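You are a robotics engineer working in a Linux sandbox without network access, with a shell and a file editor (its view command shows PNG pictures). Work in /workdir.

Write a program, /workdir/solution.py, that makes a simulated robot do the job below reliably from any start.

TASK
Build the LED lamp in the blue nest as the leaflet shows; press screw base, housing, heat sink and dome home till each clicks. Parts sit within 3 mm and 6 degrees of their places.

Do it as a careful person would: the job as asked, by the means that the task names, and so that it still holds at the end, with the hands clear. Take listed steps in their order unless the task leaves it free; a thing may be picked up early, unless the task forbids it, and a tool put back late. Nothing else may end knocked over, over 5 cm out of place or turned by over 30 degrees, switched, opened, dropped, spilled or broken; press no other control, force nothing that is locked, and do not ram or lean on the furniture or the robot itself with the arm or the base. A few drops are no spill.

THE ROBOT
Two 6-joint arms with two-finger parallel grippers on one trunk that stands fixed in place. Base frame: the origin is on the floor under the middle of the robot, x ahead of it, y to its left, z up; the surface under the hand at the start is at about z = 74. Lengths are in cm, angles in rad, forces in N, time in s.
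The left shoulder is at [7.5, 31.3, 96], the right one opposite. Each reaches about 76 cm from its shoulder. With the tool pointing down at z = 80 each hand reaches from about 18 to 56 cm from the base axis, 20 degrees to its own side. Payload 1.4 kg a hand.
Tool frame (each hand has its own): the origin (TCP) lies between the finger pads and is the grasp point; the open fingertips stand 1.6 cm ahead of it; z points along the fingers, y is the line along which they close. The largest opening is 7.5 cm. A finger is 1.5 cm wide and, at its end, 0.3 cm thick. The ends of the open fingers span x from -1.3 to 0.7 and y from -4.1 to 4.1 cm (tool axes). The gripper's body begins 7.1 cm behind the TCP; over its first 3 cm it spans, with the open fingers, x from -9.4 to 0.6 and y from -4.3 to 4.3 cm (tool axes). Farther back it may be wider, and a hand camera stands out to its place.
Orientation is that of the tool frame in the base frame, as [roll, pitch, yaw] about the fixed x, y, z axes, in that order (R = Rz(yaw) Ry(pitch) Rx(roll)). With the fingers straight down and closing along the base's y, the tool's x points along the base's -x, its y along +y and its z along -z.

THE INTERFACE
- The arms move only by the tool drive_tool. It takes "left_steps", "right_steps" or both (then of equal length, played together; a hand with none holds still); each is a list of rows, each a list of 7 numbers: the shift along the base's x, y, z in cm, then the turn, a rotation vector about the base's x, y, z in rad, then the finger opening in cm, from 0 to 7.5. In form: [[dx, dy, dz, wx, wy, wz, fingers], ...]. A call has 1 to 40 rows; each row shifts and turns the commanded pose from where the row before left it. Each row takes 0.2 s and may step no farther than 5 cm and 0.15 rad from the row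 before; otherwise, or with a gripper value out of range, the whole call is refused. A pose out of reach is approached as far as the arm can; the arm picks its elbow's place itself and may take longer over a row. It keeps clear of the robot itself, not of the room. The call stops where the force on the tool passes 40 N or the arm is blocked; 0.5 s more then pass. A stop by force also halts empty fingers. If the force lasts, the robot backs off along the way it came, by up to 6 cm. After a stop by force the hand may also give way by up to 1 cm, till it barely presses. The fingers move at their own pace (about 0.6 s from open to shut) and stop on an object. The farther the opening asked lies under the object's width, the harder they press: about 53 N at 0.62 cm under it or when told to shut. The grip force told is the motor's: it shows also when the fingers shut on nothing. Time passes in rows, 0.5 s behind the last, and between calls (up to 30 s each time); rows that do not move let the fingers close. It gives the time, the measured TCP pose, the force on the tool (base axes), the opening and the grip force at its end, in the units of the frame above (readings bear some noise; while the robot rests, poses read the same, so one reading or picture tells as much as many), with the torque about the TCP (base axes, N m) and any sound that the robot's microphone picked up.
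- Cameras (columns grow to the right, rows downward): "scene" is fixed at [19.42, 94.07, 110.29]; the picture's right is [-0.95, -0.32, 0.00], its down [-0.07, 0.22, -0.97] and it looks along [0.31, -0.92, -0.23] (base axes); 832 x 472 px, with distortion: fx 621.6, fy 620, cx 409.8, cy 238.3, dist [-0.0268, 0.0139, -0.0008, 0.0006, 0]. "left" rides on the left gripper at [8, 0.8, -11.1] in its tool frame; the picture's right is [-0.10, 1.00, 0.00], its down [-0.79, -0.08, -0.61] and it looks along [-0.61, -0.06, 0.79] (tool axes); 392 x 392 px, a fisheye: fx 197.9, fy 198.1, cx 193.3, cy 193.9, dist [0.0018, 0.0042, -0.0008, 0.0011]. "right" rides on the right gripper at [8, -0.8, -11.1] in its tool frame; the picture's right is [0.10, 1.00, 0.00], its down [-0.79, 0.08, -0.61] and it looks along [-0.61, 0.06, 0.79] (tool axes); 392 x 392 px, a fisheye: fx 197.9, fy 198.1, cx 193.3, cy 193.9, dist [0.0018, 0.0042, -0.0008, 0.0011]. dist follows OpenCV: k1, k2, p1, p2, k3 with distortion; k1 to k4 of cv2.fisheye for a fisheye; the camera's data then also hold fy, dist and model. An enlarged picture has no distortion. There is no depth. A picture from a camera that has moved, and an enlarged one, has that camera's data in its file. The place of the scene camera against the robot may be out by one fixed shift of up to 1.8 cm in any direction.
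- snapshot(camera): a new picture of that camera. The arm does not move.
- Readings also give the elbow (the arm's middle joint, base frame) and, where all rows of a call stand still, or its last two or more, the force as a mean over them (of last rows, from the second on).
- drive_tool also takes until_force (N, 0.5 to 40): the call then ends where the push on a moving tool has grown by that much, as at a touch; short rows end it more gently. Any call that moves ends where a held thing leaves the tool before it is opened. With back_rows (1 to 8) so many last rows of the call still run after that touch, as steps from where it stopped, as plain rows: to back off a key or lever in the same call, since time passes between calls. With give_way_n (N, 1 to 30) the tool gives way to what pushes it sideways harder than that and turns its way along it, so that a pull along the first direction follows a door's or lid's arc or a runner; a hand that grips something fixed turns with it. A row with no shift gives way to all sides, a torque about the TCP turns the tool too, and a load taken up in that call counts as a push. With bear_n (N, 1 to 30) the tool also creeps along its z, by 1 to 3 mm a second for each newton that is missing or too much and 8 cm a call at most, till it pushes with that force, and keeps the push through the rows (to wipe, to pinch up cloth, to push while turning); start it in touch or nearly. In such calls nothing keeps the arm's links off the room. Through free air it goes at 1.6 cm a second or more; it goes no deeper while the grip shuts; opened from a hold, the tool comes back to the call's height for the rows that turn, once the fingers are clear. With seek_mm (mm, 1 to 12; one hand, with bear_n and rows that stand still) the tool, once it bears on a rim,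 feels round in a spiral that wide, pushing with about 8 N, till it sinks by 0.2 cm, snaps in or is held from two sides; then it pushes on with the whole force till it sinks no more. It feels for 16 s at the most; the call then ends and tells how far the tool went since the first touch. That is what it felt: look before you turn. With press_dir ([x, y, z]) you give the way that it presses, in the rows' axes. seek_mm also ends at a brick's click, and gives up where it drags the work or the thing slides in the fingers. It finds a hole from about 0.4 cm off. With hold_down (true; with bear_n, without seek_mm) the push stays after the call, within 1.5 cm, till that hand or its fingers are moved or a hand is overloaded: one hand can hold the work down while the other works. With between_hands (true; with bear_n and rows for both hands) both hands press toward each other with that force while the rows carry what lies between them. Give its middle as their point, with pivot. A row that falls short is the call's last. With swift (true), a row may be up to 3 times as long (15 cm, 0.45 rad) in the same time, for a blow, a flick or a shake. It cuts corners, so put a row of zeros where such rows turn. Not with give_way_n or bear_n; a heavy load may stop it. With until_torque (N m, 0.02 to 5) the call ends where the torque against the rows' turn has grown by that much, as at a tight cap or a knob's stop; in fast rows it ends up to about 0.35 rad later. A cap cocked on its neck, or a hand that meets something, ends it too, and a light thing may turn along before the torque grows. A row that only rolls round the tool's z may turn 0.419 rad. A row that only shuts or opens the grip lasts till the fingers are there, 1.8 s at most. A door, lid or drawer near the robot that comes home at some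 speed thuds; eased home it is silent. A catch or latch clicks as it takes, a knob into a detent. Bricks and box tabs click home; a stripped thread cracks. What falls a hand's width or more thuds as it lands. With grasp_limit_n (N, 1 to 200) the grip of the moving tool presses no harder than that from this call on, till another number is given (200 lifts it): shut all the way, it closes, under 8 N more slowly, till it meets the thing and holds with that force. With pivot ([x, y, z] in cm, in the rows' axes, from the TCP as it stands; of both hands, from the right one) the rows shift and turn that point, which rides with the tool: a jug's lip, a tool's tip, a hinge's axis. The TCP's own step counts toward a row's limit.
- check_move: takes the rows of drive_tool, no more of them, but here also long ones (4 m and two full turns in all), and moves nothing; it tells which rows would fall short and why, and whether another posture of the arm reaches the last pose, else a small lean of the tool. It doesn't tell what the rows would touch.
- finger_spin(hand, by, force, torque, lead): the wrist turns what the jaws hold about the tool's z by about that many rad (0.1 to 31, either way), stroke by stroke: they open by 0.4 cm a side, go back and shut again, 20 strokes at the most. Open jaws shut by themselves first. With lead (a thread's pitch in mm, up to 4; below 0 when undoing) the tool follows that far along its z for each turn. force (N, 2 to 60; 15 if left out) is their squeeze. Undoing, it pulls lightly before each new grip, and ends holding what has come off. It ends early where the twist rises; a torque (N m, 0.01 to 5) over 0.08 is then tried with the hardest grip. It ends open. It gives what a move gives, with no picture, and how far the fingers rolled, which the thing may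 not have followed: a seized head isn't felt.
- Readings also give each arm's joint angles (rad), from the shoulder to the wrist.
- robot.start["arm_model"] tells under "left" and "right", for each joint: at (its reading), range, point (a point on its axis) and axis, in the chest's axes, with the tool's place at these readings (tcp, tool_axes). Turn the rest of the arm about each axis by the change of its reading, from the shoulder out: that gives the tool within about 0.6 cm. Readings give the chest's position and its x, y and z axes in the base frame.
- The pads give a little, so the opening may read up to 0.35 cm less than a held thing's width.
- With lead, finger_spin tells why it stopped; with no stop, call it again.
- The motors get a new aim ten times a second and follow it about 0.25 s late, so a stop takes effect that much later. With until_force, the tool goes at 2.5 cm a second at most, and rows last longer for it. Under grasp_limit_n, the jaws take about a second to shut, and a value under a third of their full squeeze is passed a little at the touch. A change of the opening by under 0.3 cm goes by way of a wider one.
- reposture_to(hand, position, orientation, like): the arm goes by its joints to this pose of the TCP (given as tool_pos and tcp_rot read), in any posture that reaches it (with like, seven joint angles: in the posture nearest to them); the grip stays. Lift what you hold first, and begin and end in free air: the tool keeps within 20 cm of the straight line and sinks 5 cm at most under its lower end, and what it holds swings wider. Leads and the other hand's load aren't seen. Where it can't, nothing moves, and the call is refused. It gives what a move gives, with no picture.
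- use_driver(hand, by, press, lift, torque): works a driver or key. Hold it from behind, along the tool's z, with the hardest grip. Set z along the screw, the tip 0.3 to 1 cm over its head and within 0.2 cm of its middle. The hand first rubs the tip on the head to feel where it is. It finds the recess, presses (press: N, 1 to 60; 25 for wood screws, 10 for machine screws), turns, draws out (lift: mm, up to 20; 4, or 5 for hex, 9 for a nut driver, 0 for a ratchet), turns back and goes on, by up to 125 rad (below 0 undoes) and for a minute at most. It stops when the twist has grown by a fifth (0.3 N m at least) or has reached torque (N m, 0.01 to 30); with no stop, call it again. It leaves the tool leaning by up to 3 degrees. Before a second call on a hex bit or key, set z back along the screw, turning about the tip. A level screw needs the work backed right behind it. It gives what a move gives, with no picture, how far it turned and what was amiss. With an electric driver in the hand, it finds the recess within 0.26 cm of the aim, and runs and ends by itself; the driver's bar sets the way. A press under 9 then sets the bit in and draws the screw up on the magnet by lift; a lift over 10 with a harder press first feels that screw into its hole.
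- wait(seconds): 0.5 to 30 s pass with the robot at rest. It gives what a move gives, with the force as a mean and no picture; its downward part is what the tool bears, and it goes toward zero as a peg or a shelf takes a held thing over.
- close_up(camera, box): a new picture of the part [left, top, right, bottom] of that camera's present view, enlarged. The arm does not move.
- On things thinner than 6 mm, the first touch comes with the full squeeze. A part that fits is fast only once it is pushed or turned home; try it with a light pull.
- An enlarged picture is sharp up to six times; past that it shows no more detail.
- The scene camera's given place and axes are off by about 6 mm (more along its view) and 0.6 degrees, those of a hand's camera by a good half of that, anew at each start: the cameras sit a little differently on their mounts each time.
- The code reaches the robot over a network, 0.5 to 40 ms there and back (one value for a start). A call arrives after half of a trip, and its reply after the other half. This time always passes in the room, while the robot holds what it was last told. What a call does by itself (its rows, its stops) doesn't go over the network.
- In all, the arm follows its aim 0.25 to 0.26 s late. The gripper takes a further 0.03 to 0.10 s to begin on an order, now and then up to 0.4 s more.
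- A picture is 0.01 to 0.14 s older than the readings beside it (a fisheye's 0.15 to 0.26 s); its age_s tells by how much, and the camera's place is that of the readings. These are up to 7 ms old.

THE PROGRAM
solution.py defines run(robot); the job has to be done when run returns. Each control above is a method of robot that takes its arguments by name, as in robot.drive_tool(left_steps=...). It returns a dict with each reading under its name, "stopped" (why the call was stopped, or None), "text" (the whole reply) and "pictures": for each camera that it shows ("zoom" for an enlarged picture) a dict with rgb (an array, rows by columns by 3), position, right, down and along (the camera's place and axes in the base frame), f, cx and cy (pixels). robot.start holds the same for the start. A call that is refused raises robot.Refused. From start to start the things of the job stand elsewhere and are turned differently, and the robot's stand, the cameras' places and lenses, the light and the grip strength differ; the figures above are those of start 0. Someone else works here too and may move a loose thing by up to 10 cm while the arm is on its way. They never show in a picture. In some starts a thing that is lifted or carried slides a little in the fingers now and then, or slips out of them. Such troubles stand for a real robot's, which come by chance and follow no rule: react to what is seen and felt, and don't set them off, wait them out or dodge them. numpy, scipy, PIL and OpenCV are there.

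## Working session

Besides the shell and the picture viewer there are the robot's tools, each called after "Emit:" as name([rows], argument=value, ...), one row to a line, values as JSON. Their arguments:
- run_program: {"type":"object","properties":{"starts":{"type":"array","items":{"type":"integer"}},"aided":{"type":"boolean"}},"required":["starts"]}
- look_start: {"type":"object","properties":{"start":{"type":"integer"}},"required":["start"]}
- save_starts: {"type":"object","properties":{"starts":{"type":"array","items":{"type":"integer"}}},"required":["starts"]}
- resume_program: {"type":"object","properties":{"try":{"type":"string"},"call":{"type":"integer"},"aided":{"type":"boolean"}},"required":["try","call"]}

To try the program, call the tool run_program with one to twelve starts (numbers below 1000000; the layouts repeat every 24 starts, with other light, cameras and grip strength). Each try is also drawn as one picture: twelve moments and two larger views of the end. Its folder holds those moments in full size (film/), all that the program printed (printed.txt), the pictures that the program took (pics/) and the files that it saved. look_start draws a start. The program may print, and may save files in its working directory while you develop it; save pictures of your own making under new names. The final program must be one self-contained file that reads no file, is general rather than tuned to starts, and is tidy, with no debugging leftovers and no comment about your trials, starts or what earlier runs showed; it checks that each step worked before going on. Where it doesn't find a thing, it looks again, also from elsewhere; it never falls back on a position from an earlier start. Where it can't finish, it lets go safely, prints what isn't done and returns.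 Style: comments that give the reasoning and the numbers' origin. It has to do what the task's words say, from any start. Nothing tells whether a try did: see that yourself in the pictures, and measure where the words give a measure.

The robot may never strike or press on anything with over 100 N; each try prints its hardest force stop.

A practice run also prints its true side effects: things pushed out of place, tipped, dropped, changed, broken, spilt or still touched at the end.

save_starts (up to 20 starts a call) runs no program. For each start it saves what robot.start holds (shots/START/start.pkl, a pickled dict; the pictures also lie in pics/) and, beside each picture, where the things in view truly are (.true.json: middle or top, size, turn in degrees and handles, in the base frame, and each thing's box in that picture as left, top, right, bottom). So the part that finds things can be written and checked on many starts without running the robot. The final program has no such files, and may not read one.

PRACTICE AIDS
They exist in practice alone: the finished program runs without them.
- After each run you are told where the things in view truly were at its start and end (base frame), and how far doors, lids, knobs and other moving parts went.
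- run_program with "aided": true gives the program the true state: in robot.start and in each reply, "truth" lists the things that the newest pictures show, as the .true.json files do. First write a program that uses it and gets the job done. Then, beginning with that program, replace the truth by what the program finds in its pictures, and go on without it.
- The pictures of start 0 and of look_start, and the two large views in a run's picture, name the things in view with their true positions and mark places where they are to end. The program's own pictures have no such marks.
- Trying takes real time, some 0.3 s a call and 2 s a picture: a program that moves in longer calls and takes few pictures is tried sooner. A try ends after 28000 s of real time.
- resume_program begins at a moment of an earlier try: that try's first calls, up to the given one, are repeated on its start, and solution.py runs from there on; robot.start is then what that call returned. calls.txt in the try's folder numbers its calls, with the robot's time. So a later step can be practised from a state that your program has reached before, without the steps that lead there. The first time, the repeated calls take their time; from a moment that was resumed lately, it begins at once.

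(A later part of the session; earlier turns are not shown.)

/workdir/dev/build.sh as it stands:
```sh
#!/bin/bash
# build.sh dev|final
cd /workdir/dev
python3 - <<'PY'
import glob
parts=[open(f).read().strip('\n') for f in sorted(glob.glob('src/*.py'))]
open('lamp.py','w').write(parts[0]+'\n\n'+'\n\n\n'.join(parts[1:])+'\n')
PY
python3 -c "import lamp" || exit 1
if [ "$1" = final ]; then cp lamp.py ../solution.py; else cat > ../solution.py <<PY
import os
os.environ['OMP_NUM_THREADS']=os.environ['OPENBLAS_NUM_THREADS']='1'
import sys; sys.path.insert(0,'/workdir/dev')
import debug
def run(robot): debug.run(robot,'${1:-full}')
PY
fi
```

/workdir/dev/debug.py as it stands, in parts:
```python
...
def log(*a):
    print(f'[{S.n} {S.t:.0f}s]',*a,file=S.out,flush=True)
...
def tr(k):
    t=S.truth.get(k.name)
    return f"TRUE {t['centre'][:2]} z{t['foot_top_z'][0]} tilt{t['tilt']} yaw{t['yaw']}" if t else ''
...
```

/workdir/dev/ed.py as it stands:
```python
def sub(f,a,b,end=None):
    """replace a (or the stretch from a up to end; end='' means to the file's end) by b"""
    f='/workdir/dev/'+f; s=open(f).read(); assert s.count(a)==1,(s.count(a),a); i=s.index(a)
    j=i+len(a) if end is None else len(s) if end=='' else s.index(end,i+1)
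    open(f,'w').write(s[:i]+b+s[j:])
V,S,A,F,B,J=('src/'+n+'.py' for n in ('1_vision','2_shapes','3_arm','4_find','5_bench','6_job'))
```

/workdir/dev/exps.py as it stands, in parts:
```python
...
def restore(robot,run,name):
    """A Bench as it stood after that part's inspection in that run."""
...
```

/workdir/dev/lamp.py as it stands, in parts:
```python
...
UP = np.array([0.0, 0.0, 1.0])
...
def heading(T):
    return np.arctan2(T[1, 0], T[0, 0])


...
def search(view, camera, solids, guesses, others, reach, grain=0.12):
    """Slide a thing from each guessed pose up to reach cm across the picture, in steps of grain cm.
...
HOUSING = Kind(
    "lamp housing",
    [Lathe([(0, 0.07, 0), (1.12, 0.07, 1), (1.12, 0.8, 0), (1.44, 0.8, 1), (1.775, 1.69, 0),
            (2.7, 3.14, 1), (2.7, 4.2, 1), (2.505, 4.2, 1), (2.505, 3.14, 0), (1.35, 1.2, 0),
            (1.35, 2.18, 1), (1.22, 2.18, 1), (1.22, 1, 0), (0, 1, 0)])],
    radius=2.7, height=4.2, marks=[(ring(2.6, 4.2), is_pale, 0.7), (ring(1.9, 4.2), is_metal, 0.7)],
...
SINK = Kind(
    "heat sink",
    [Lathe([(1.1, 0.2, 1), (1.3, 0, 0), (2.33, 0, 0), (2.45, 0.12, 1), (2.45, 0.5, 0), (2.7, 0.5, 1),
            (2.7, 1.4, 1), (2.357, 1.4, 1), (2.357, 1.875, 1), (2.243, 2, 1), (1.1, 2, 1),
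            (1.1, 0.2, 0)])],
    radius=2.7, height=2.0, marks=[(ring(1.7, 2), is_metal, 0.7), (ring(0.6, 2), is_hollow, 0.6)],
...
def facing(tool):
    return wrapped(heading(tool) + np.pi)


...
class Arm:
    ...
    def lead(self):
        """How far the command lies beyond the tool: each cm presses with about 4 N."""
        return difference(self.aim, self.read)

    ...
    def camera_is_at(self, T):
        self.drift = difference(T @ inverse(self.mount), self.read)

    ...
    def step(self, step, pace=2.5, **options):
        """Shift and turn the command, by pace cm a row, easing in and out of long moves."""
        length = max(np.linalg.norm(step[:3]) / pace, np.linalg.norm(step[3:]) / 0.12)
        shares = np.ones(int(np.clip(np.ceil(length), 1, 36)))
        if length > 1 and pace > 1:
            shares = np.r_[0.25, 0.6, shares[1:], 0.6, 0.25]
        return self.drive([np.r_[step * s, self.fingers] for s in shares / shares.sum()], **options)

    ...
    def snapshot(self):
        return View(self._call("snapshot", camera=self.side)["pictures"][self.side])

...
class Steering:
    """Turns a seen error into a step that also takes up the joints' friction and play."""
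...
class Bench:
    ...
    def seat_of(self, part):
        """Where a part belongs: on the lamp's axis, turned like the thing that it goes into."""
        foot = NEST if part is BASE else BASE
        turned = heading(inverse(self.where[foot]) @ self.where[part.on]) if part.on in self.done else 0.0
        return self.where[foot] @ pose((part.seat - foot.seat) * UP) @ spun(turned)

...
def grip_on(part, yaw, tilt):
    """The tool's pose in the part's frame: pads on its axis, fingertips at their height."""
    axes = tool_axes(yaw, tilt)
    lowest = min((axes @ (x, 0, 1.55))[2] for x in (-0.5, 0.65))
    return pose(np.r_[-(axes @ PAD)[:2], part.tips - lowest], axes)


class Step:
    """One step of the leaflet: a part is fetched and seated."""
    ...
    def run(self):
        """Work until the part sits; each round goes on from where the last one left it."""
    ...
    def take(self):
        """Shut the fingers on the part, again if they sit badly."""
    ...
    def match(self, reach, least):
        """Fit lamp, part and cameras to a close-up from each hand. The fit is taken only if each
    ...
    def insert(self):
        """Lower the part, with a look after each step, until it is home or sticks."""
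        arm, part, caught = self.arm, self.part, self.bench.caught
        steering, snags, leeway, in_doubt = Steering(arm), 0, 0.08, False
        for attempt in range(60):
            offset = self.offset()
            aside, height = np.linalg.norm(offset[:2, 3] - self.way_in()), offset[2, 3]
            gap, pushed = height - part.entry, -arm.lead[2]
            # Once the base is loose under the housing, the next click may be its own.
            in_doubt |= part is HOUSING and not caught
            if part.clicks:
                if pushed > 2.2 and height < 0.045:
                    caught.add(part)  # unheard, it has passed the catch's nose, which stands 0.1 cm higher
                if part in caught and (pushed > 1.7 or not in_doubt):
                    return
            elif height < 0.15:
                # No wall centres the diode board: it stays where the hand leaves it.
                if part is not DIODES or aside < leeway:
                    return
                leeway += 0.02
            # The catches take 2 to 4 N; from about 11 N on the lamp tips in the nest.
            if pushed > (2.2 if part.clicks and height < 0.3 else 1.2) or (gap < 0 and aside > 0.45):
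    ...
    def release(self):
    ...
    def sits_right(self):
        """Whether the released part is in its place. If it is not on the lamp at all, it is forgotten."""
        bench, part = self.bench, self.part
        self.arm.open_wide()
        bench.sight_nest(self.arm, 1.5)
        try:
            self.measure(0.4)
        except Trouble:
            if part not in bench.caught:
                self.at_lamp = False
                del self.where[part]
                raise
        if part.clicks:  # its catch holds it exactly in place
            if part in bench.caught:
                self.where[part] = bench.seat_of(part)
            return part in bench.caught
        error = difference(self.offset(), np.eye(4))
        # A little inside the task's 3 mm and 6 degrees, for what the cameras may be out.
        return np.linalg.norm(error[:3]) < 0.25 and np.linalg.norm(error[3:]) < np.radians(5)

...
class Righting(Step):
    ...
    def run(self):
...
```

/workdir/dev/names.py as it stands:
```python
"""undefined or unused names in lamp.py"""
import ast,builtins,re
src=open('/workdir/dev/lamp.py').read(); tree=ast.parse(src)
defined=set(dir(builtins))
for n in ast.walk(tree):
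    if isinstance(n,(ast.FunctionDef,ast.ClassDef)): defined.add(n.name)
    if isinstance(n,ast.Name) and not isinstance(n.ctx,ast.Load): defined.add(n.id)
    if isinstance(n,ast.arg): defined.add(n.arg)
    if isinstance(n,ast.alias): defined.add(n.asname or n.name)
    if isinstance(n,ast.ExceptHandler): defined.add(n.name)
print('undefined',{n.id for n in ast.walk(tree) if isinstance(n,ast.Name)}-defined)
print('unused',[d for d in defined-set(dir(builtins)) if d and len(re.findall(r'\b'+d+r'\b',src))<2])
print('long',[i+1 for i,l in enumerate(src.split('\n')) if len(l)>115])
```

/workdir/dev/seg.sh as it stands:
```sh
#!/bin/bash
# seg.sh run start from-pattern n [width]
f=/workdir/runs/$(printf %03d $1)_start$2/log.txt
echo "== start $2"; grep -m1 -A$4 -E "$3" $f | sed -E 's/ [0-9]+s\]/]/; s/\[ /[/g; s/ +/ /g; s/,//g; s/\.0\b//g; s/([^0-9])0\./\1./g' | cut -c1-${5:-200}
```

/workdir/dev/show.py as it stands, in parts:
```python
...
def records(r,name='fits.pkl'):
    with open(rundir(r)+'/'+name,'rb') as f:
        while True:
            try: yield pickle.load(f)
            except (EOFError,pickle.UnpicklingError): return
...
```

Emit:
run_program(starts=[178,192,193,194,195,196,197,198,199,200,201,203], aided=true)

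```text
start 178: the program ran to its end; ended at 728 s after 746 calls; force stops 0; side effects: none; picture: runs/054_start178/film.png
truly, at the start (base frame, cm): driver sleeve middle [45.5, -9.9, 76.2], turned 47.0 degrees; driver board middle [43.7, 21.7, 77.7], turned -119.0 degrees; diode board middle [46.2, 26.3, 76.3], turned -119.0 degrees; screw base middle [63.1, 7.5, 75.3], turned -155.0 degrees; lamp housing middle [63.2, -1.8, 76.1], turned 23.0 degrees; heat sink middle [34.4, -18.7, 75.0], turned -59.0 degrees; diffuser dome middle [44.3, -17.4, 75.9], turned 97.0 degrees; parts holder middle [43.7, 21.7, 75.0], turned -119.0 degrees
truly, at the end (base frame, cm): driver sleeve middle [51.0, -0.1, 81.0], turned 96.0 degrees; driver board middle [51.0, -0.1, 81.7], turned 96.0 degrees; diode board middle [51.0, -0.1, 84.1], turned -85.0 degrees; screw base middle [51.0, 0.0, 77.3], turned -164.0 degrees; lamp housing middle [51.0, 0.0, 79.9], turned 35.0 degrees; heat sink middle [51.0, 0.0, 82.5], turned -43.0 degrees; diffuser dome middle [51.0, 0.0, 84.8], turned 117.0 degrees; parts holder middle [43.7, 21.7, 75.0], turned -119.0 degrees
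The lamp is built; all four catches hold.
real 1035s cpu 52s done 7

start 192: the program ran to its end; ended at 575 s after 615 calls; force stops 0; side effects: none; picture: runs/054_start192/film.png
truly, at the start (base frame, cm): driver sleeve middle [56.1, 6.1, 76.2], turned -142.0 degrees; driver board middle [52.2, 27.2, 77.7], turned -110.0 degrees; diode board middle [53.9, 32.1, 76.3], turned -110.0 degrees; screw base middle [32.2, 14.1, 75.3], turned 134.0 degrees; lamp housing middle [46.1, 13.4, 76.1], turned 85.0 degrees; heat sink middle [37.6, -4.6, 75.0], turned -111.0 degrees; diffuser dome middle [44.8, -16.3, 75.9], turned -89.0 degrees; parts holder middle [52.2, 27.2, 75.0], turned -110.0 degrees
truly, at the end (base frame, cm): driver sleeve middle [51.0, 5.0, 81.0], turned -87.0 degrees; driver board middle [51.0, 5.0, 81.7], turned 92.0 degrees; diode board middle [51.0, 5.1, 84.1], turned -88.0 degrees; screw base middle [51.0, 5.0, 77.3], turned 136.0 degrees; lamp housing middle [51.0, 5.0, 79.9], turned 80.0 degrees; heat sink middle [51.0, 5.0, 82.5], turned -92.0 degrees; diffuser dome middle [51.0, 5.0, 84.8], turned -72.0 degrees; parts holder middle [52.1, 27.2, 75.0], turned -110.0 degrees
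The lamp is built; all four catches hold.
real 895s cpu 47s done 7

start 193: the program ran to its end; ended at 554 s after 573 calls; force stops 0; side effects: none; picture: runs/054_start193/film.png
truly, at the start (base frame, cm): driver sleeve middle [33.8, -28.3, 76.2], turned -19.0 degrees; driver board middle [48.8, 15.6, 77.7], turned -103.0 degrees; diode board middle [49.9, 20.7, 76.3], turned -103.0 degrees; screw base middle [26.4, 16.2, 75.3], turned 82.0 degrees; lamp housing middle [47.0, -25.2, 76.1], turned 115.0 degrees; heat sink middle [33.7, 2.6, 75.0], turned -5.0 degrees; diffuser dome middle [26.7, -9.1, 75.9], turned -170.0 degrees; parts holder middle [48.8, 15.6, 75.0], turned -103.0 degrees; leaflet middle [69.2, -6.5, 87.3], turned -98.0 degrees
truly, at the end (base frame, cm): driver sleeve middle [46.0, -5.0, 81.0], turned 93.0 degrees; diode board middle [46.1, -5.0, 84.1], turned -90.0 degrees; screw base middle [46.0, -5.0, 77.3], turned 105.0 degrees; lamp housing middle [46.0, -5.0, 79.9], turned 140.0 degrees; heat sink middle [46.0, -5.0, 82.5], turned -8.0 degrees; diffuser dome middle [46.0, -5.0, 84.8], turned 157.0 degrees; parts holder middle [48.8, 15.6, 75.0], turned -103.0 degrees
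Trouble: the heat sink is not where it was seen.
The lamp is built; all four catches hold.
real 847s cpu 49s done 7

start 194: the program ran to its end; ended at 512 s after 541 calls; force stops 0; side effects: none; picture: runs/054_start194/film.png
truly, at the start (base frame, cm): driver sleeve middle [58.6, 6.5, 76.2], turned 54.0 degrees; driver board middle [49.7, 23.1, 77.7], turned -98.0 degrees; diode board middle [50.4, 28.2, 76.3], turned -98.0 degrees; screw base middle [40.1, -7.2, 75.3], turned 163.0 degrees; lamp housing middle [46.1, -15.8, 76.1], turned 50.0 degrees; heat sink middle [31.4, -3.4, 75.0], turned 56.0 degrees; diffuser dome middle [37.8, 8.3, 75.9], turned -123.0 degrees; parts holder middle [49.7, 23.1, 75.0], turned -98.0 degrees
truly, at the end (base frame, cm): driver sleeve middle [46.1, 0.0, 81.0], turned 88.0 degrees; driver board middle [46.0, 0.0, 81.7], turned -92.0 degrees; diode board middle [46.0, 0.0, 84.1], turned -94.0 degrees; screw base middle [46.0, 0.0, 77.3], turned 163.0 degrees; lamp housing middle [46.0, 0.0, 79.9], turned 67.0 degrees; heat sink middle [46.0, 0.0, 82.5], turned 44.0 degrees; diffuser dome middle [46.0, 0.0, 84.8], turned -129.0 degrees; parts holder middle [49.7, 23.1, 75.0], turned -98.0 degrees
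The lamp is built; all four catches hold.
real 815s cpu 42s done 7

start 195: the program ran to its end; ended at 607 s after 614 calls; force stops 0; side effects: none; picture: runs/054_start195/film.png
truly, at the start (base frame, cm): driver sleeve middle [29.4, -26.7, 76.2], turned 151.0 degrees; driver board middle [53.2, 12.6, 77.7], turned -123.0 degrees; diode board middle [56.0, 17.0, 76.3], turned -123.0 degrees; screw base middle [42.0, 8.7, 75.3], turned 168.0 degrees; lamp housing middle [45.4, -18.2, 76.1], turned 97.0 degrees; heat sink middle [36.6, -14.7, 75.0], turned 82.0 degrees; diffuser dome middle [53.7, -23.1, 75.9], turned 177.0 degrees; parts holder middle [53.2, 12.6, 75.0], turned -123.0 degrees
truly, at the end (base frame, cm): driver sleeve middle [46.0, -5.0, 81.0], turned 96.0 degrees; driver board middle [46.0, -5.1, 81.7], turned 96.0 degrees; diode board middle [45.9, -5.0, 84.1], turned -86.0 degrees; screw base middle [46.0, -5.0, 77.3], turned 158.0 degrees; lamp housing middle [46.0, -5.0, 79.9], turned 113.0 degrees; heat sink middle [46.0, -5.0, 82.5], turned 90.0 degrees; diffuser dome middle [46.0, -5.0, 84.8], turned -155.0 degrees; parts holder middle [53.1, 12.6, 75.0], turned -123.0 degrees
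The lamp is built; all four catches hold.
real 931s cpu 47s done 7

start 196: the program ran to its end; ended at 563 s after 576 calls; force stops 0; side effects: none; picture: runs/054_start196/film.png
truly, at the start (base frame, cm): driver sleeve middle [52.2, -5.6, 76.2], turned -127.0 degrees; driver board middle [45.6, 32.3, 77.7], turned -101.0 degrees; diode board middle [46.6, 37.4, 76.3], turned -101.0 degrees; screw base middle [64.2, 6.4, 75.3], turned -175.0 degrees; lamp housing middle [40.6, 12.1, 76.1], turned 91.0 degrees; heat sink middle [38.6, -13.6, 75.0], turned 59.0 degrees; diffuser dome middle [57.7, 6.1, 75.9], turned 18.0 degrees; parts holder middle [45.6, 32.3, 75.0], turned -101.0 degrees
truly, at the end (base frame, cm): driver sleeve middle [51.0, 10.1, 81.0], turned -81.0 degrees; driver board middle [50.9, 10.1, 81.7], turned 99.0 degrees; diode board middle [51.0, 10.1, 84.1], turned -81.0 degrees; screw base middle [51.0, 10.0, 77.3], turned -170.0 degrees; lamp housing middle [51.0, 10.0, 79.9], turned 99.0 degrees; heat sink middle [51.0, 10.0, 82.5], turned 80.0 degrees; diffuser dome middle [51.0, 10.0, 84.8], turned -9.0 degrees; parts holder middle [45.5, 32.2, 75.0], turned -102.0 degrees
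Trouble: the lamp housing is not where it was seen.
The lamp is built; all four catches hold.
real 859s cpu 47s done 7

start 197: the program ran to its end; ended at 537 s after 547 calls; force stops 0; side effects: none; picture: runs/054_start197/film.png
truly, at the start (base frame, cm): driver sleeve middle [57.8, 4.6, 76.2], turned 119.0 degrees; driver board middle [49.2, 25.3, 77.7], turned -99.0 degrees; diode board middle [50.1, 30.4, 76.3], turned -99.0 degrees; screw base middle [31.0, 2.5, 75.3], turned 7.0 degrees; lamp housing middle [46.6, -9.8, 76.1], turned 3.0 degrees; heat sink middle [30.4, -8.6, 75.0], turned 0.0 degrees; diffuser dome middle [34.4, 9.5, 75.9], turned 63.0 degrees; parts holder middle [49.2, 25.3, 75.0], turned -99.0 degrees
truly, at the end (base frame, cm): diode board middle [46.0, 5.0, 84.1], turned -93.0 degrees; screw base middle [46.0, 5.0, 77.3], turned 18.0 degrees; lamp housing middle [46.0, 5.0, 79.9], turned 11.0 degrees; heat sink middle [46.0, 5.0, 82.5], turned -3.0 degrees; diffuser dome middle [46.0, 5.0, 84.8], turned 56.0 degrees; parts holder middle [49.2, 25.3, 75.0], turned -99.0 degrees
Trouble: the diffuser dome is not where it was seen.
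The lamp is built; all four catches hold.
real 815s cpu 43s done 7

start 198: the program ran to its end; ended at 521 s after 547 calls; force stops 0; side effects: none; picture: runs/054_start198/film.png
truly, at the start (base frame, cm): driver sleeve middle [48.7, -17.2, 76.2], turned 99.0 degrees; driver board middle [38.4, 24.4, 77.7], turned -63.0 degrees; diode board middle [36.1, 29.0, 76.3], turned -63.0 degrees; screw base middle [54.0, 1.4, 75.3], turned -164.0 degrees; lamp housing middle [62.9, 16.5, 76.1], turned 38.0 degrees; heat sink middle [38.0, 8.3, 75.0], turned -52.0 degrees; diffuser dome middle [62.1, -1.7, 75.9], turned -120.0 degrees; parts holder middle [38.4, 24.4, 75.0], turned -63.0 degrees
truly, at the end (base frame, cm): driver sleeve middle [51.0, 9.9, 81.0], turned 93.0 degrees; driver board middle [51.0, 10.0, 81.7], turned -87.0 degrees; diode board middle [51.1, 10.0, 84.1], turned -87.0 degrees; screw base middle [51.0, 10.0, 77.3], turned -145.0 degrees; lamp housing middle [51.0, 10.0, 79.9], turned 28.0 degrees; heat sink middle [51.0, 10.0, 82.5], turned -38.0 degrees; diffuser dome middle [51.0, 10.0, 84.8], turned -123.0 degrees; parts holder middle [38.4, 24.4, 75.0], turned -63.0 degrees
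The lamp is built; all four catches hold.
real 820s cpu 41s done 7

start 199: the program ran to its end; ended at 514 s after 527 calls; force stops 0; side effects: none; picture: runs/054_start199/film.png
truly, at the start (base frame, cm): driver sleeve middle [39.8, 11.0, 76.2], turned -155.0 degrees; driver board middle [54.0, 19.7, 77.7], turned -118.0 degrees; diode board middle [56.4, 24.3, 76.3], turned -118.0 degrees; screw base middle [54.2, -20.7, 75.3], turned -148.0 degrees; lamp housing middle [40.1, -24.2, 76.1], turned -67.0 degrees; heat sink middle [46.2, -13.0, 75.0], turned -129.0 degrees; diffuser dome middle [30.8, 2.6, 75.9], turned -105.0 degrees
truly, at the end (base frame, cm): driver sleeve middle [46.0, 0.0, 81.0], turned -90.0 degrees; driver board middle [46.0, -0.1, 81.7], turned 90.0 degrees; diode board middle [46.0, -0.1, 84.1], turned -88.0 degrees; screw base middle [46.0, 0.0, 77.3], turned -121.0 degrees; lamp housing middle [46.0, 0.0, 79.9], turned -38.0 degrees; heat sink middle [46.0, 0.0, 82.5], turned -114.0 degrees; diffuser dome middle [46.0, 0.0, 84.8], turned -93.0 degrees; parts holder middle [54.0, 19.7, 75.0], turned -118.0 degrees
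The lamp is built; all four catches hold.
real 781s cpu 42s done 7

start 200: the program ran to its end; ended at 540 s after 553 calls; force stops 0; side effects: none; picture: runs/054_start200/film.png
truly, at the start (base frame, cm): driver sleeve middle [55.2, 3.8, 76.2], turned -13.0 degrees; driver board middle [49.0, 24.4, 77.7], turned -90.0 degrees; diode board middle [49.0, 29.6, 76.3], turned -90.0 degrees; screw base middle [56.4, 24.3, 75.3], turned 88.0 degrees; lamp housing middle [34.6, -8.5, 76.1], turned 50.0 degrees; heat sink middle [54.0, -17.3, 75.0], turned -99.0 degrees; diffuser dome middle [47.6, -8.5, 75.9], turned 100.0 degrees; parts holder middle [49.0, 24.4, 75.0], turned -90.0 degrees
truly, at the end (base frame, cm): driver sleeve middle [46.0, 5.0, 81.0], turned -87.0 degrees; driver board middle [46.0, 4.9, 81.7], turned -87.0 degrees; diode board middle [46.0, 5.0, 84.1], turned -88.0 degrees; screw base middle [46.0, 5.0, 77.3], turned 67.0 degrees; lamp housing middle [46.0, 5.0, 79.9], turned 57.0 degrees; heat sink middle [46.0, 5.0, 82.5], turned -70.0 degrees; diffuser dome middle [46.0, 5.0, 84.8], turned 116.0 degrees; parts holder middle [48.9, 24.3, 75.0], turned -90.0 degrees
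The lamp is built; all four catches hold.
real 832s cpu 44s done 7

start 201: the program ran to its end; ended at 518 s after 529 calls; force stops 0; side effects: none; picture: runs/054_start201/film.png
truly, at the start (base frame, cm): driver sleeve middle [39.5, -11.9, 76.2], turned 34.0 degrees; driver board middle [40.2, 6.4, 77.7], turned -107.0 degrees; diode board middle [41.8, 11.4, 76.3], turned -107.0 degrees; screw base middle [32.1, -10.9, 75.3], turned 55.0 degrees; lamp housing middle [56.1, 9.2, 76.1], turned -43.0 degrees; heat sink middle [49.9, -20.7, 75.0], turned -103.0 degrees; diffuser dome middle [51.2, -38.0, 75.9], turned 152.0 degrees; parts holder middle [40.2, 6.4, 75.0], turned -107.0 degrees
truly, at the end (base frame, cm): driver sleeve middle [51.0, -5.0, 81.0], turned 85.0 degrees; driver board middle [51.0, -5.1, 81.7], turned -95.0 degrees; diode board middle [51.0, -5.1, 84.1], turned -94.0 degrees; screw base middle [51.0, -5.0, 77.3], turned 45.0 degrees; lamp housing middle [51.0, -5.0, 79.9], turned -57.0 degrees; heat sink middle [51.0, -5.0, 82.5], turned -89.0 degrees; diffuser dome middle [51.0, -5.0, 84.8], turned -171.0 degrees; parts holder middle [40.2, 6.4, 75.0], turned -107.0 degrees
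The lamp is built; all four catches hold.
real 786s cpu 42s done 7

start 203: the program ran to its end; ended at 913 s after 942 calls; force stops 0; side effects: none; picture: runs/054_start203/film.png
truly, at the start (base frame, cm): driver sleeve middle [53.2, -33.8, 76.2], turned -72.0 degrees; driver board middle [35.1, 15.6, 77.7], turned -57.0 degrees; diode board middle [32.2, 19.9, 76.3], turned -57.0 degrees; screw base middle [31.0, -16.4, 75.3], turned -35.0 degrees; lamp housing middle [54.1, -25.9, 76.1], turned 111.0 degrees; heat sink middle [53.2, 6.9, 75.0], turned 127.0 degrees; diffuser dome middle [54.8, -11.8, 75.9], turned -88.0 degrees; parts holder middle [35.1, 15.6, 75.0], turned -57.0 degrees
truly, at the end (base frame, cm): driver sleeve middle [46.1, -5.0, 81.1], turned -81.0 degrees; diode board middle [32.2, 20.0, 76.3], turned -58.0 degrees; screw base middle [46.0, -5.0, 77.4], turned -45.0 degrees; lamp housing middle [46.0, -5.0, 80.0], turned 147.0 degrees; heat sink middle [46.0, -5.0, 82.6], turned 140.0 degrees; diffuser dome middle [54.8, -11.8, 75.9], turned -88.0 degrees; parts holder middle [34.9, 15.6, 75.0], turned -58.0 degrees
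Trouble: the heat sink is not to be made out at the lamp.
Trouble: the heat sink is nowhere to be seen.
Trouble: the heat sink is nowhere to be seen.
Trouble: the heat sink is nowhere to be seen.
Trouble: the heat sink is nowhere to be seen.
Trouble: the heat sink is nowhere to be seen.
Trouble: the heat sink is nowhere to be seen.
Trouble: the heat sink is nowhere to be seen.
Trouble: the heat sink is nowhere to be seen.
Trouble: the heat sink could not be seated.
Not home: screw base, heat sink, diode board, diffuser dome.
real 1313s cpu 187s done 4
```

```bash
cd /workdir/dev && ./seg.sh 54 203 "PICKED heat sink" 60 | grep -v -E "^\[[0-9]+\] go |identify" | cut -c1-235 | head -48
```

```text
== start 203
[296] PICKED heat sink 5.29 36.2
[301] sight_nest left True [-.44 .05 -.14] [1.74 1.38 .20] f193 .95
[302] sight_nest right True [-.76 -1.31 -.34] [-2.88 -.33 .92] f194 .86
[304] meas [-.38 -.06] h4.31 rot [.3 .5 0] lead [.30 -.14 .68] F [2 -0 -1] held [.69 -.02 2.46] o5.29 L.2 f195 189/218 123/152 436/544 417/478 TRUE [45.7 -5.3] z85.8 tilt0 yaw132
[306] sight_nest right True [-.63 -1.54 -.37] [-2.68 -.52 .70] f196 .81
[308] meas [-.01 .04] h2.85 rot [0 .5 0] lead [.25 .08 .07] F [0 -1 -0] held [.70 -.02 2.45] o5.29 L.2 f197 191/218 122/151 349/393 384/436 TRUE [46 -5] z84.3 tilt0 yaw132
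[311] meas [.11 .05] h2.28 rot [.2 .5 0] lead [.09 .03 -.14] F [-6 -1 1] held [.71 -.02 2.44] o5.29 L.2 f198 189/219 116/149 323/373 289/321 TRUE [46.1 -4.9] z83.7 tilt1 yaw132
[314] meas [-.09 .03] h1.72 rot [-.6 -0 -0] lead [.13 -.14 .00] F [-2 0 -1] held [.70 -.01 2.44] o5.29 L.2 f199 195/225 120/153 311/356 282/310 TRUE [45.9 -5] z83.2 tilt1 yaw132
[317] meas [.02 -.01] h1.32 rot [-.6 0 -0] lead [.03 -.13 -.18] F [-1 1 -0] held [.70 -.01 2.43] o5.29 L.2 f200 187/218 119/149 309/355 275/299 TRUE [46 -5] z82.8 tilt1 yaw132
[320] meas [-.07 .03] h.41 rot [-.7 .1 -0] lead [.04 .06 -.23] F [1 0 0] held [.72 -.01 2.41] o5.29 L.2 f201 202/216 126/143 295/336 265/290 TRUE [46 -5] z81.9 tilt1 yaw132
[323] meas [.07 .04] h.10 rot [1.8 1.6 0] lead [-.27 -.01 -.84] F [1 -0 4] held [.72 -.01 2.41] o5.29 L2.1 f202 184/195 109/121 272/324 249/263 TRUE [46.2 -4.8] z81.6 tilt0 yaw133
[326] meas [.09 .03] h.09 rot [1.8 1.4 0] lead [-.44 -.24 -1.09] F [-1 -1 4] held [.72 -.01 2.42] o5.29 L2.1 f203 190/204 109/120 285/334 239/254 TRUE [46.3 -4.8] z81.5 tilt1 yaw132
[329] meas [.09 .02] h.08 rot [1.7 1.3 0] lead [-.61 -.15 -1.35] F [0 0 7] held [.72 -.01 2.41] o5.29 L2.1 f204 188/196 107/119 291/333 237/252 TRUE [46.3 -4.9] z81.5 tilt0 yaw132
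[332] meas [.01 -.00] h.01 rot [.1 .1 0] lead [-.66 -.13 -1.56] F [0 -0 7] held [.73 -.02 2.41] o5.29 L1.1 f205 186/194 108/121 287/341 235/250 TRUE [46.1 -4.9] z81.4 tilt1 yaw132
[335] meas [.01 -.00] h.01 rot [.2 .1 0] lead [-.49 -.12 -1.23] F [1 0 6] held [.73 -.02 2.43] o5.29 L.8 f206 185/192 111/122 301/347 233/251 TRUE [46.1 -5] z81.4 tilt1 yaw132
[338] meas [.01 -.00] h.01 rot [.2 .1 0] lead [-.61 -.12 -1.65] F [-2 0 6] held [.74 -.02 2.41] o5.27 L1 f207 181/190 110/122 291/340 239/251 TRUE [46.1 -5] z81.4 tilt1 yaw132
[341] meas [.01 -.00] h.01 rot [.1 -0 -0] lead [-.70 -.16 -1.88] F [-1 1 8] held [.75 -.02 2.41] o5.27 L1.5 f208 185/191 110/121 285/336 238/251 TRUE [46.2 -4.9] z81.4 tilt1 yaw132
[344] meas [.01 -.00] h.01 rot [.1 0 -0] lead [-.62 -.12 -1.57] F [4 -0 7] held [.77 -.03 2.40] o5.27 L1.5 f209 187/192 113/123 282/338 239/253 TRUE [46.2 -4.9] z81.4 tilt1 yaw133
[347] meas [.01 .00] h.01 rot [.1 0 0] lead [-.62 -.13 -1.57] F [4 1 5] held [.80 -.02 2.39] o5.27 L1.4 f210 186/189 107/120 273/326 236/250 TRUE [46.2 -4.9] z81.4 tilt1 yaw133
[350] meas [.01 -.00] h.00 rot [.1 -0 -0] lead [-.67 -.14 -1.60] F [4 1 5] held [.83 -.03 2.35] o5.27 L1.9 f211 187/189 105/119 267/315 238/252 TRUE [46.2 -4.9] z81.4 tilt2 yaw133
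[353] meas [.03 .00] h-.00 rot [0 -.2 0] lead [-.89 -.27 -1.65] F [1 1 5] held [.88 -.04 2.32] o5.27 L2.8 f212 184/188 97/111 267/301 228/245 TRUE [46.2 -4.8] z81.3 tilt3 yaw133
[356] meas [.09 .01] h-.03 rot [-.7 -.8 0] lead [-1.03 -.16 -1.70] F [2 0 5] held [.93 -.05 2.29] o5.27 L2.9 f213 168/182 93/108 246/287 178/239 TRUE [46.3 -4.7] z81.3 tilt4 yaw133
[359] meas [.26 .06] h-.07 rot [-2.2 -2.5 0] lead [-1.12 -.37 -1.75] F [4 -0 4] held [1.01 -.06 2.20] o5.27 L2.4 f214 178/183 106/115 186/271 153/245 TRUE [46.4 -4.6] z81.2 tilt6 yaw134
[362] NOMATCH 0 .62 f215 88/204 16/123 138/267 131/256
[364] NOMATCH 1 .55 f216 60/201 29/125 179/307 127/256
[365] sight_nest left True [-.43 .04 -.17] [1.77 1.36 .12] f217 .95
[366] sight_nest right True [-.68 -1.35 -.46] [-3.57 -1.57 -.06] f218 .95
[368] meas [.75 .12] h-.03 rot [-6.8 -6.5 .4] lead [-1.46 -.17 -1.91] F [1 -1 4] held [1.06 -.03 2.28] o5.18 L1.1 f219 81/116 104/123 211/333 132/245 TRUE [46.8 -4.4] z80.9 tilt11 yaw139
[371] NOMATCH 0 .62 f220 84/121 107/130 153/276 133/249
[373] meas [.85 .12] h.24 rot [-7.5 -6.8 .4] lead [-.27 -.16 .08] F [2 1 -2] held [1.09 -.04 2.24] o5.18 L.5 f221 82/119 108/130 199/332 134/250 TRUE [46.8 -4.3] z81.2 tilt11 yaw139
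[373] RELEASE heat sink
[378] sight_nest right True [-.66 -1.46 -.55] [-3.56 -1.35 -.02] f222 .88
[380] NOMATCH .4 .62 f223 53/222 45/205 265/307 237/286
[382] NOMATCH 1 .55 f224 86/201 47/198 284/347 231/293
[383] sight_nest left True [-.44 .03 -.17] [1.83 1.37 .16] f225 .94
[384] sight_nest right True [-.66 -1.46 -.54] [-3.53 -1.36 -.03] f226 .90
[386] NOMATCH 1.5 .5 f227 65/202 46/187 283/397 244/362
[388] NOMATCH .5 .42 f228 54/225 42/208 273/315 230/280
[388] TROUBLE the heat sink is not to be made out at the lamp
[390] RELEASE heat sink
[396] find_nest left True [-.04 -.08 .20] [1.69 .58 .19] [45.02 -6.00 74.00] lean[.00 .00] yaw-92.8 f229 .77
[406] find_nest right True [-1.18 -.74 .31] [-2.58 .57 .88] [45.02 -6.00 74.00] lean[.00 .00] yaw-92.8 f248 .74
```

```bash
cd /workdir/dev && grep -h "REPLY" ../runs/054_start203/log.txt | cut -c1-80; cat > t_h.py <<'E'
import glob,re,numpy as np,collections
bef=collections.defaultdict(list); aft=collections.defaultdict(list); un=[]; tilts=collections.defaultdict(list)
for f in sorted(glob.glob('/workdir/runs/0*/log.txt')):
    n=int(f.split('/')[-2][:3])
    if n not in (26,27,30,31,49,50,54): continue
    part=None
    for l in open(f):
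        m=re.search(r'PICKED (\w+ \w+)',l)
        if m: part=m[1]; hs=[]; snap=None
        if part not in('screw base','lamp housing','heat sink','diffuser dome'): continue
        if 'heard' in l and 'snap' in l and snap is None: snap=len(hs)
        m=re.search(r' meas .* h(-?[\d.]+) rot.*lead \[([^]]*)\].* tilt(\d+)',l)
        if m: hs.append((float(m[1]),-float(m[2].split()[2]),int(m[3])))
        if 'RELEASE' in l and hs:
            name=f.split('/')[-2]
            tilts[part].append(max([t for h,p,t in hs if h<.3] or [0]))
            if snap is None:
                if hs[-1][0]<.3: un.append((name,part,[x for x in hs if x[0]<.2]))
            elif snap:
                bef[part].append((min(h for h,p,t in hs[:snap]),name[:3]+name[9:],[x[:2] for x in hs[:snap] if x[0]<.05]))
                if len(hs)>snap: aft[part].append(hs[snap][0])
            part=None
for p in bef:
    print(p,len(bef[p]),'before',sorted(bef[p])[:5]); print('   after',np.percentile(aft[p],[0,10,50,90,100]),'tilts',sorted(tilts[p])[-8:])
for u in un: print(u)
E
python3 t_h.py | cut -c1-420
```

```text
[66 60s] REPLY drive_tool None ['heard: snap'] ['heard']
[131 115s] REPLY drive_tool None ['heard: snap'] ['heard']
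[268 239s] REPLY drive_tool None ['heard: pop'] ['heard']
screw base 81 before [(0.01, '02780', [(0.01, 0.95), (0.01, 1.11), (0.01, 1.37), (0.02, 1.54), (0.01, 1.8), (0.01, 2.06), (0.01, 2.2), (0.01, 2.4)]), (0.09, '02652', []), (0.09, '02658', []), (0.09, '02775', []), (0.09, '02781', [])]
   after [0.   0.   0.01 0.03 0.07] tilts [1, 1, 1, 1, 1, 1, 1, 1]
lamp housing 81 before [(0.07, '02782', []), (0.07, '031124', []), (0.07, '050124', []), (0.08, '02652', []), (0.08, '02774', [])]
   after [-0.03 -0.01  0.01  0.04  0.08] tilts [1, 1, 1, 1, 1, 1, 1, 1]
diffuser dome 79 before [(0.05, '054192', []), (0.08, '030100', []), (0.08, '031124', []), (0.08, '031127', []), (0.08, '050174', [])]
   after [-0.01  0.    0.02  0.07  0.09] tilts [2, 2, 2, 2, 3, 3, 4, 5]
heat sink 75 before [(0.05, '031131', []), (0.06, '02775', []), (0.06, '031120', []), (0.06, '054178', []), (0.07, '02654', [])]
   after [0.   0.   0.01 0.02 0.03] tilts [1, 1, 1, 1, 1, 1, 2, 11]
('027_start74', 'heat sink', [(0.12, 0.53, 1), (0.11, 0.81, 1), (0.08, 1.13, 1), (0.09, 1.42, 1), (0.08, 1.66, 1), (0.08, 1.95, 1), (0.01, 2.12, 1), (0.01, 2.33, 1), (0.01, -0.02, 1), (0.01, 0.2, 1), (0.01, 0.75, 1), (0.0, 0.99, 1), (0.01, 1.15, 1), (0.0, 1.4, 1), (0.01, 1.63, 1), (0.01, 1.82, 1), (0.01, 1.96, 1), (0.0, 2.15, 1), (0.0, 2.5, 1)])
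('030_start102', 'heat sink', [(0.08, 0.81, 0), (0.08, 1.1, 0), (0.02, 1.28, 1), (0.01, 1.5, 1), (0.02, 1.63, 1), (0.01, 1.95, 1), (0.01, 1.57, 1), (0.01, 1.58, 1), (0.01, 1.97, 2), (0.01, 1.72, 1), (0.01, 2.18, 1), (0.0, 2.51, 1)])
('050_start170', 'heat sink', [(0.1, 0.55, 1), (0.1, 0.76, 0), (0.08, 1.21, 0), (0.08, 1.43, 0), (0.01, 1.64, 0), (0.01, 1.77, 1), (0.01, 1.9, 1), (0.01, 2.17, 1), (0.0, 2.47, 1)])
('054_start203', 'heat sink', [(0.1, 0.84, 0), (0.09, 1.09, 1), (0.08, 1.35, 0), (0.01, 1.56, 1), (0.01, 1.23, 1), (0.01, 1.65, 1), (0.01, 1.88, 1), (0.01, 1.57, 1), (0.01, 1.57, 1), (0.0, 1.6, 2), (-0.0, 1.65, 3), (-0.03, 1.7, 4), (-0.07, 1.75, 6), (-0.03, 1.91, 11)])
```

```bash
cd /workdir/dev && ./seg.sh 27 80 "PICKED screw base" 45 | grep -v -E "^\[[0-9]+\] go |identify|sight" | sed 's/held .* L/L/; s/ f[0-9]* .*TRUE/ /' | cut -c1-150 | sed -n 6,30p; for r in 027_start74 030_start102 050_start170; do echo $r; grep -h -E "REPLY|PICKED|PRESS " ../runs/$r/log.txt | sed "s/REPLY drive_tool None//; s/\['heard'\]//; s/ [0-9]*s\]/]/" | cut -c1-32 | tr '\n' ' '; echo; done; sed -n 326,336p ../runs/054_start203/calls.txt
```

```text
[58] meas [-.05 -.03] h1.10 rot [-.3 -.1 0] lead [-.03 .40 -.15] F [3 0 1] L.3  [45.9 5] z77.1 tilt1 yaw63
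[61] meas [-.02 .00] h.63 rot [-.2 -.2 0] lead [-.04 .26 -.24] F [-0 1 1] L.2  [46 5] z76.6 tilt0 yaw63
[64] meas [.07 .01] h.12 rot [.1 -.2 -0] lead [-.19 .23 -.48] F [-1 -0 2] L.3  [46.1 5] z76.1 tilt0 yaw63
[67] meas [.07 .01] h.09 rot [.1 -.3 -0] lead [-.14 .23 -.72] F [-3 -1 3] L.3  [46 5] z76 tilt0 yaw63
[70] meas [.02 -.00] h.01 rot [0 -.2 -0] lead [-.20 .26 -.95] F [-2 -0 4] L.2  [46 5] z76 tilt0 yaw63
[73] meas [.02 -.00] h.01 rot [.2 -.1 -0] lead [-.10 .25 -1.11] F [-5 -1 5] L.2  [46 5] z76 tilt0 yaw63
[76] meas [.01 .00] h.01 rot [.1 0 0] lead [-.17 .22 -1.37] F [-6 -0 6] L.1  [46 5] z76 tilt0 yaw63
[79] meas [.02 -.00] h.02 rot [.2 -0 0] lead [-.07 .27 -1.54] F [-6 0 8] L.2  [46 5] z76 tilt0 yaw63
[82] meas [.02 -.00] h.01 rot [.3 0 0] lead [-.13 .31 -1.80] F [-4 0 8] L.3  [46 5] z76 tilt0 yaw63
[85] meas [.02 -.00] h.01 rot [.1 0 0] lead [-.18 .30 -2.06] F [-7 -0 10] L.1  [46 5] z76 tilt0 yaw63
[88] meas [.02 .00] h.01 rot [.2 .1 0] lead [-.07 .28 -2.20] F [-8 0 10] L.2  [46 5] z76 tilt0 yaw63
[91] meas [.02 .00] h.01 rot [.3 0 0] lead [-.04 .28 -2.40] F [-8 -1 12] L.3  [46 5] z76 tilt0 yaw63
[92] REPLY drive_tool None ['heard: pop'] ['heard']
[94] meas [.02 .00] h.18 rot [.2 .1 0] lead [-.01 .32 .03] F [-3 0 0] L.3  [46 5] z76.2 tilt0 yaw64
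[97] meas [.04 .04] h.11 rot [-.3 .4 -0] lead [-.24 .25 -.62] F [-1 -1 3] L.5  [46.1 5] z76.1 tilt1 yaw64
[98] REPLY drive_tool None ['heard: snap'] ['heard']
[100] meas [.02 -.00] h.02 rot [-.1 .4 -0] lead [-.25 .08 -.88] F [-1 0 4] L.4  [46 5] z76 tilt1 yaw64
[100] RELEASE screw base
[107] meas [.02 .00] h.01 rot [.2 -.2 -0] lead [.26 .13 .23] F [2 -0 -1] L.3  [46 5] z76 tilt0 yaw64
[107] INSPECT screw base True off[.01 .01 .01] rot[.20 -.18 -.00] [.00 .00 2.00] lean[.00 .00] yaw0 TRUE [46 5] z76 tilt0 yaw64
[107] PLAN lamp housing right yaw 36 tilt 27 endyaw 40
[123] ROUND lamp housing [.02 .01]
027_start74
[54] PICKED screw base 2.47 38.0 [85]  ['heard: snap']  [114] PICKED lamp housing 5.28 3 [136]  ['heard: snap']  [172] PICKED driver sleeve 1.94  [227] PICKED driver board 0.05 2 [308] PICKED heat sink 5.16 37.0 [345]  ['heard: pop']  [901]  ['heard: pop']  [904]  ['heard: snap']  [934] PICKED diode board 1.54 22 [1088] PICKED diffuser dome 5.38 [1121]  ['heard: snap']  [1130] PRESS 4.05 [1173]  ['heard: snap']  
030_start102
[30] PICKED screw base 2.5 36.1 [55]  ['heard: snap']  [104] PICKED lamp housing 5.24 3 [123]  ['heard: snap, pop']  [159] PICKED driver sleeve 1.96  [208] PICKED driver board 0.05 4 [277] PICKED heat sink 5.17 32.8 [361] PICKED diode board 1.51 26 [433] PICKED diffuser dome 5.29  [476]  ['heard: snap']  [485] PRESS 4.05 [527]  ['heard: snap']  
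050_start170
[35] PICKED screw base 2.46 37.9 [66]  ['heard: snap']  [99] PICKED lamp housing 5.26 37 [130]  ['heard: snap, pop']  [167] PICKED driver sleeve 1.95  [217] PICKED driver board 0.08 3 [294] PICKED heat sink 5.19 32.4 [378] PICKED diode board 1.52 23 [429] PICKED diffuser dome 5.38  [454]  ['heard: snap']  [463] PRESS TRUE [46.0, -0.1] z7 [542]  ['heard: snap']  
326 300.6 s close_up
327 301.8 s drive_tool
328 302.1 s close_up
329 302.1 s close_up
330 303.3 s drive_tool
331 303.6 s close_up
332 303.6 s close_up
333 304.8 s drive_tool
334 305.1 s close_up
335 305.1 s close_up
336 306.3 s drive_tool
```

```bash
cd /workdir/dev && python3 - <<'E'
from ed import *
sub(J,'''        steering, snags, leeway, in_doubt = Steering(arm), 0, 0.08, False
''','''        steering, snags, seen_home, leeway, in_doubt = Steering(arm), 0, 0, 0.08, False
''')
sub(J,'''                if pushed > 2.2 and height < 0.045:''','''                # A click may go unheard. On the catch's nose a part stands 0.05 to 0.1 cm too high.
                seen_home = (seen_home + 1) * (pushed > 1.0 and height < 0.04)
                if seen_home > (pushed < 2.2):
                    caught.add(part)
''',end='                if part in caught and (pushed')
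sub(J,'''                if seen_home > (pushed < 2.2):''','''                if seen_home > 1 or seen_home and pushed > 2.2:''')
sub(J,'''            if part not in bench.caught:
                self.at_lamp = False''','''            self.where[part] = bench.seat_of(part)  # let go, it may have dropped or sprung there
            if part not in bench.caught and not self.match(0.4, 0.62):
                self.at_lamp = False''')
E
cat >> exps.py <<'E'
def lost(P):
    import show
    b=restore(P,'054_start203','driver board'); rec=[x for x in show.records('54.203') if x[0]==221][0]
    s=Step(b,SINK); s.watcher,s.arm=b.arms; s.at_lamp=True; b.where[SINK]=rec[3][0].T; b.in_work=SINK
    for a,(v,c) in zip((s.arm,s.watcher),rec[2]): a.camera_is_at(c.T); a.aim=a.read
    s.arm.fingers=0; s.watcher.fingers=7.5
    s.grip=grip_on(SINK,facing(s.arm.tool)-heading(b.where[SINK]),np.radians(27))
    s.release(); s.run(); log('X SEATED',[k.name for k in b.caught])
    s.take()
    for k in range(8):
        s.arm.step(np.r_[0.15*UP,0,0,0]); s.arm.snapshot(); log('X PULL',s.arm.lead[2],tr(SINK),tr(HOUSING))
    s.arm.step(np.r_[-1.2*UP,0,0,0],.2); s.release()
E
./build.sh lost && python3 names.py; sed -n 369,375p ../runs/054_start203/calls.txt
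```

```text
undefined set()
unused []
long []
369 321.1 s drive_tool
370 321.3 s close_up
371 321.4 s close_up
372 321.7 s close_up
373 321.7 s close_up
374 322.9 s drive_tool
375 324.6 s drive_tool
```

Emit:
resume_program(try="054_start203", call=369, aided=true)

```text
start 203: the program ran to its end; ended at 731 s after 705 calls; force stops 0; side effects: none; picture: runs/055_start203/film.png
truly, at the start (base frame, cm): driver sleeve middle [53.2, -33.8, 76.2], turned -72.0 degrees; driver board middle [35.1, 15.6, 77.7], turned -57.0 degrees; diode board middle [32.2, 19.9, 76.3], turned -57.0 degrees; screw base middle [31.0, -16.4, 75.3], turned -35.0 degrees; lamp housing middle [54.1, -25.9, 76.1], turned 111.0 degrees; heat sink middle [53.2, 6.9, 75.0], turned 127.0 degrees; diffuser dome middle [54.8, -11.8, 75.9], turned -88.0 degrees; parts holder middle [35.1, 15.6, 75.0], turned -57.0 degrees
truly, at the end (base frame, cm): driver sleeve middle [46.0, -5.0, 81.1], turned -76.0 degrees; driver board middle [46.1, -5.0, 81.8], turned -76.0 degrees; diode board middle [32.2, 20.0, 76.3], turned -58.0 degrees; screw base middle [46.0, -5.0, 77.4], turned -40.0 degrees; lamp housing middle [46.0, -5.0, 80.0], turned 152.0 degrees; heat sink middle [46.0, -5.0, 82.6], turned 145.0 degrees; diffuser dome middle [54.8, -11.8, 75.9], turned -88.0 degrees; parts holder middle [34.9, 15.6, 75.0], turned -58.0 degrees; leaflet middle [75.9, -3.2, 87.3], turned -92.0 degrees
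Trouble: the heat sink is not to be made out at the lamp.
Trouble: the fingers do not come to the heat sink.
Trouble: the fingers do not come to the heat sink.
Trouble: the fingers do not come to the heat sink.
Trouble: the fingers do not come to the heat sink.
Trouble: the fingers do not come to the heat sink.
Trouble: the fingers do not come to the heat sink.
Trouble: the fingers do not come to the heat sink.
Trouble: the fingers do not come to the heat sink.
Trouble: the fingers do not come to the heat sink.
lamp.Trouble: the heat sink could not be seated
real 653s cpu 120s done 4
```

```bash
cd /workdir/dev && grep -h -E " X |TROUBLE|REPLY|NOMATCH|INSPECT|TOOK|Error" ../runs/055_*/log.txt | cut -c1-170
```

```text
[7 327s] NOMATCH 0.4 0.62 f2 54/223 43/214 262/316 253/292
[9 327s] NOMATCH 1.0 0.55 f3 56/222 40/214 287/351 242/287
[13 327s] NOMATCH 1.5 0.5 f6 65/197 36/185 289/414 265/386
[15 327s] NOMATCH 0.5 0.42 f7 75/218 57/211 282/336 250/301
[15 327s] TROUBLE the heat sink is not to be made out at the lamp
[17 327s] LOGGER sits_right AttributeError("type object 'S' has no attribute 'off'")
[21 336s] NOMATCH 0.8 0.62 f9 44/222 21/130 103/348 148/299
[23 336s] NOMATCH 1.0 0.55 f10 24/178 24/101 107/481 189/420
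[27 336s] NOMATCH 1.5 0.5 f13 59/219 42/121 214/423 169/341
[29 336s] NOMATCH 0.5 0.42 f14 38/221 42/165 168/333 129/291
[29 336s] TROUBLE the heat sink is not to be made out at the lamp
[37 347s] INSPECT heat sink False off[-0.12 -0.12  0.22] rot[ 0.73 -0.56  0.00] [-0.09 -0.02  7.77] lean[-0.27  0.16] yaw0.0 TRUE [46.0, -5.0] z81.6 tilt0 yaw144.0
[104 383s] TROUBLE the fingers do not come to the heat sink
[111 390s] INSPECT heat sink False off[-0.07 -0.05  0.13] rot[ 0.49 -0.52  0.00] [-0.05  0.01  7.68] lean[-0.27  0.06] yaw-0.0 TRUE [46.0, -5.0] z81.6 tilt0 yaw145.0
[178 425s] TROUBLE the fingers do not come to the heat sink
[185 432s] INSPECT heat sink False off[-0.09 -0.06  0.13] rot[ 0.32 -0.75  0.00] [-0.02 -0.03  7.68] lean[-0.15  0.17] yaw-0.0 TRUE [46.0, -5.0] z81.6 tilt0 yaw145.0
[252 467s] TROUBLE the fingers do not come to the heat sink
[259 473s] INSPECT heat sink False off[-0.11 -0.06  0.16] rot[ 0.21 -0.56  0.00] [-0.06 -0.05  7.70] lean[-0.26  0.20] yaw-0.0 TRUE [46.0, -5.0] z81.6 tilt0 yaw145.0
[326 510s] TROUBLE the fingers do not come to the heat sink
[333 516s] INSPECT heat sink False off[-0.09 -0.04  0.12] rot[ 0.28 -0.71  0.00] [-0.03 -0.03  7.68] lean[-0.27  0.15] yaw-0.0 TRUE [46.0, -5.0] z81.6 tilt0 yaw145.0
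[400 552s] TROUBLE the fingers do not come to the heat sink
[407 558s] INSPECT heat sink False off[-0.10 -0.04  0.13] rot[ 0.32 -0.74  0.00] [-0.03 -0.03  7.68] lean[-0.29  0.12] yaw-0.0 TRUE [46.0, -5.0] z81.6 tilt0 yaw145.0
[474 594s] TROUBLE the fingers do not come to the heat sink
[481 600s] INSPECT heat sink False off[-0.13 -0.06  0.16] rot[ 0.30 -0.75  0.00] [-0.06 -0.04  7.71] lean[-0.24  0.14] yaw-0.0 TRUE [46.0, -5.0] z81.6 tilt0 yaw145.0
[548 637s] TROUBLE the fingers do not come to the heat sink
[555 643s] INSPECT heat sink False off[-0.11 -0.05  0.14] rot[ 0.32 -0.86  0.00] [-0.04 -0.03  7.69] lean[-0.32  0.13] yaw-0.0 TRUE [46.0, -5.0] z81.6 tilt0 yaw145.0
[622 679s] TROUBLE the fingers do not come to the heat sink
[629 685s] INSPECT heat sink False off[-0.13 -0.06  0.16] rot[ 0.32 -0.88  0.00] [-0.06 -0.04  7.71] lean[-0.36  0.12] yaw-0.0 TRUE [46.0, -5.0] z81.6 tilt0 yaw145.0
[696 721s] TROUBLE the fingers do not come to the heat sink
[700 727s] TROUBLE the heat sink could not be seated
```

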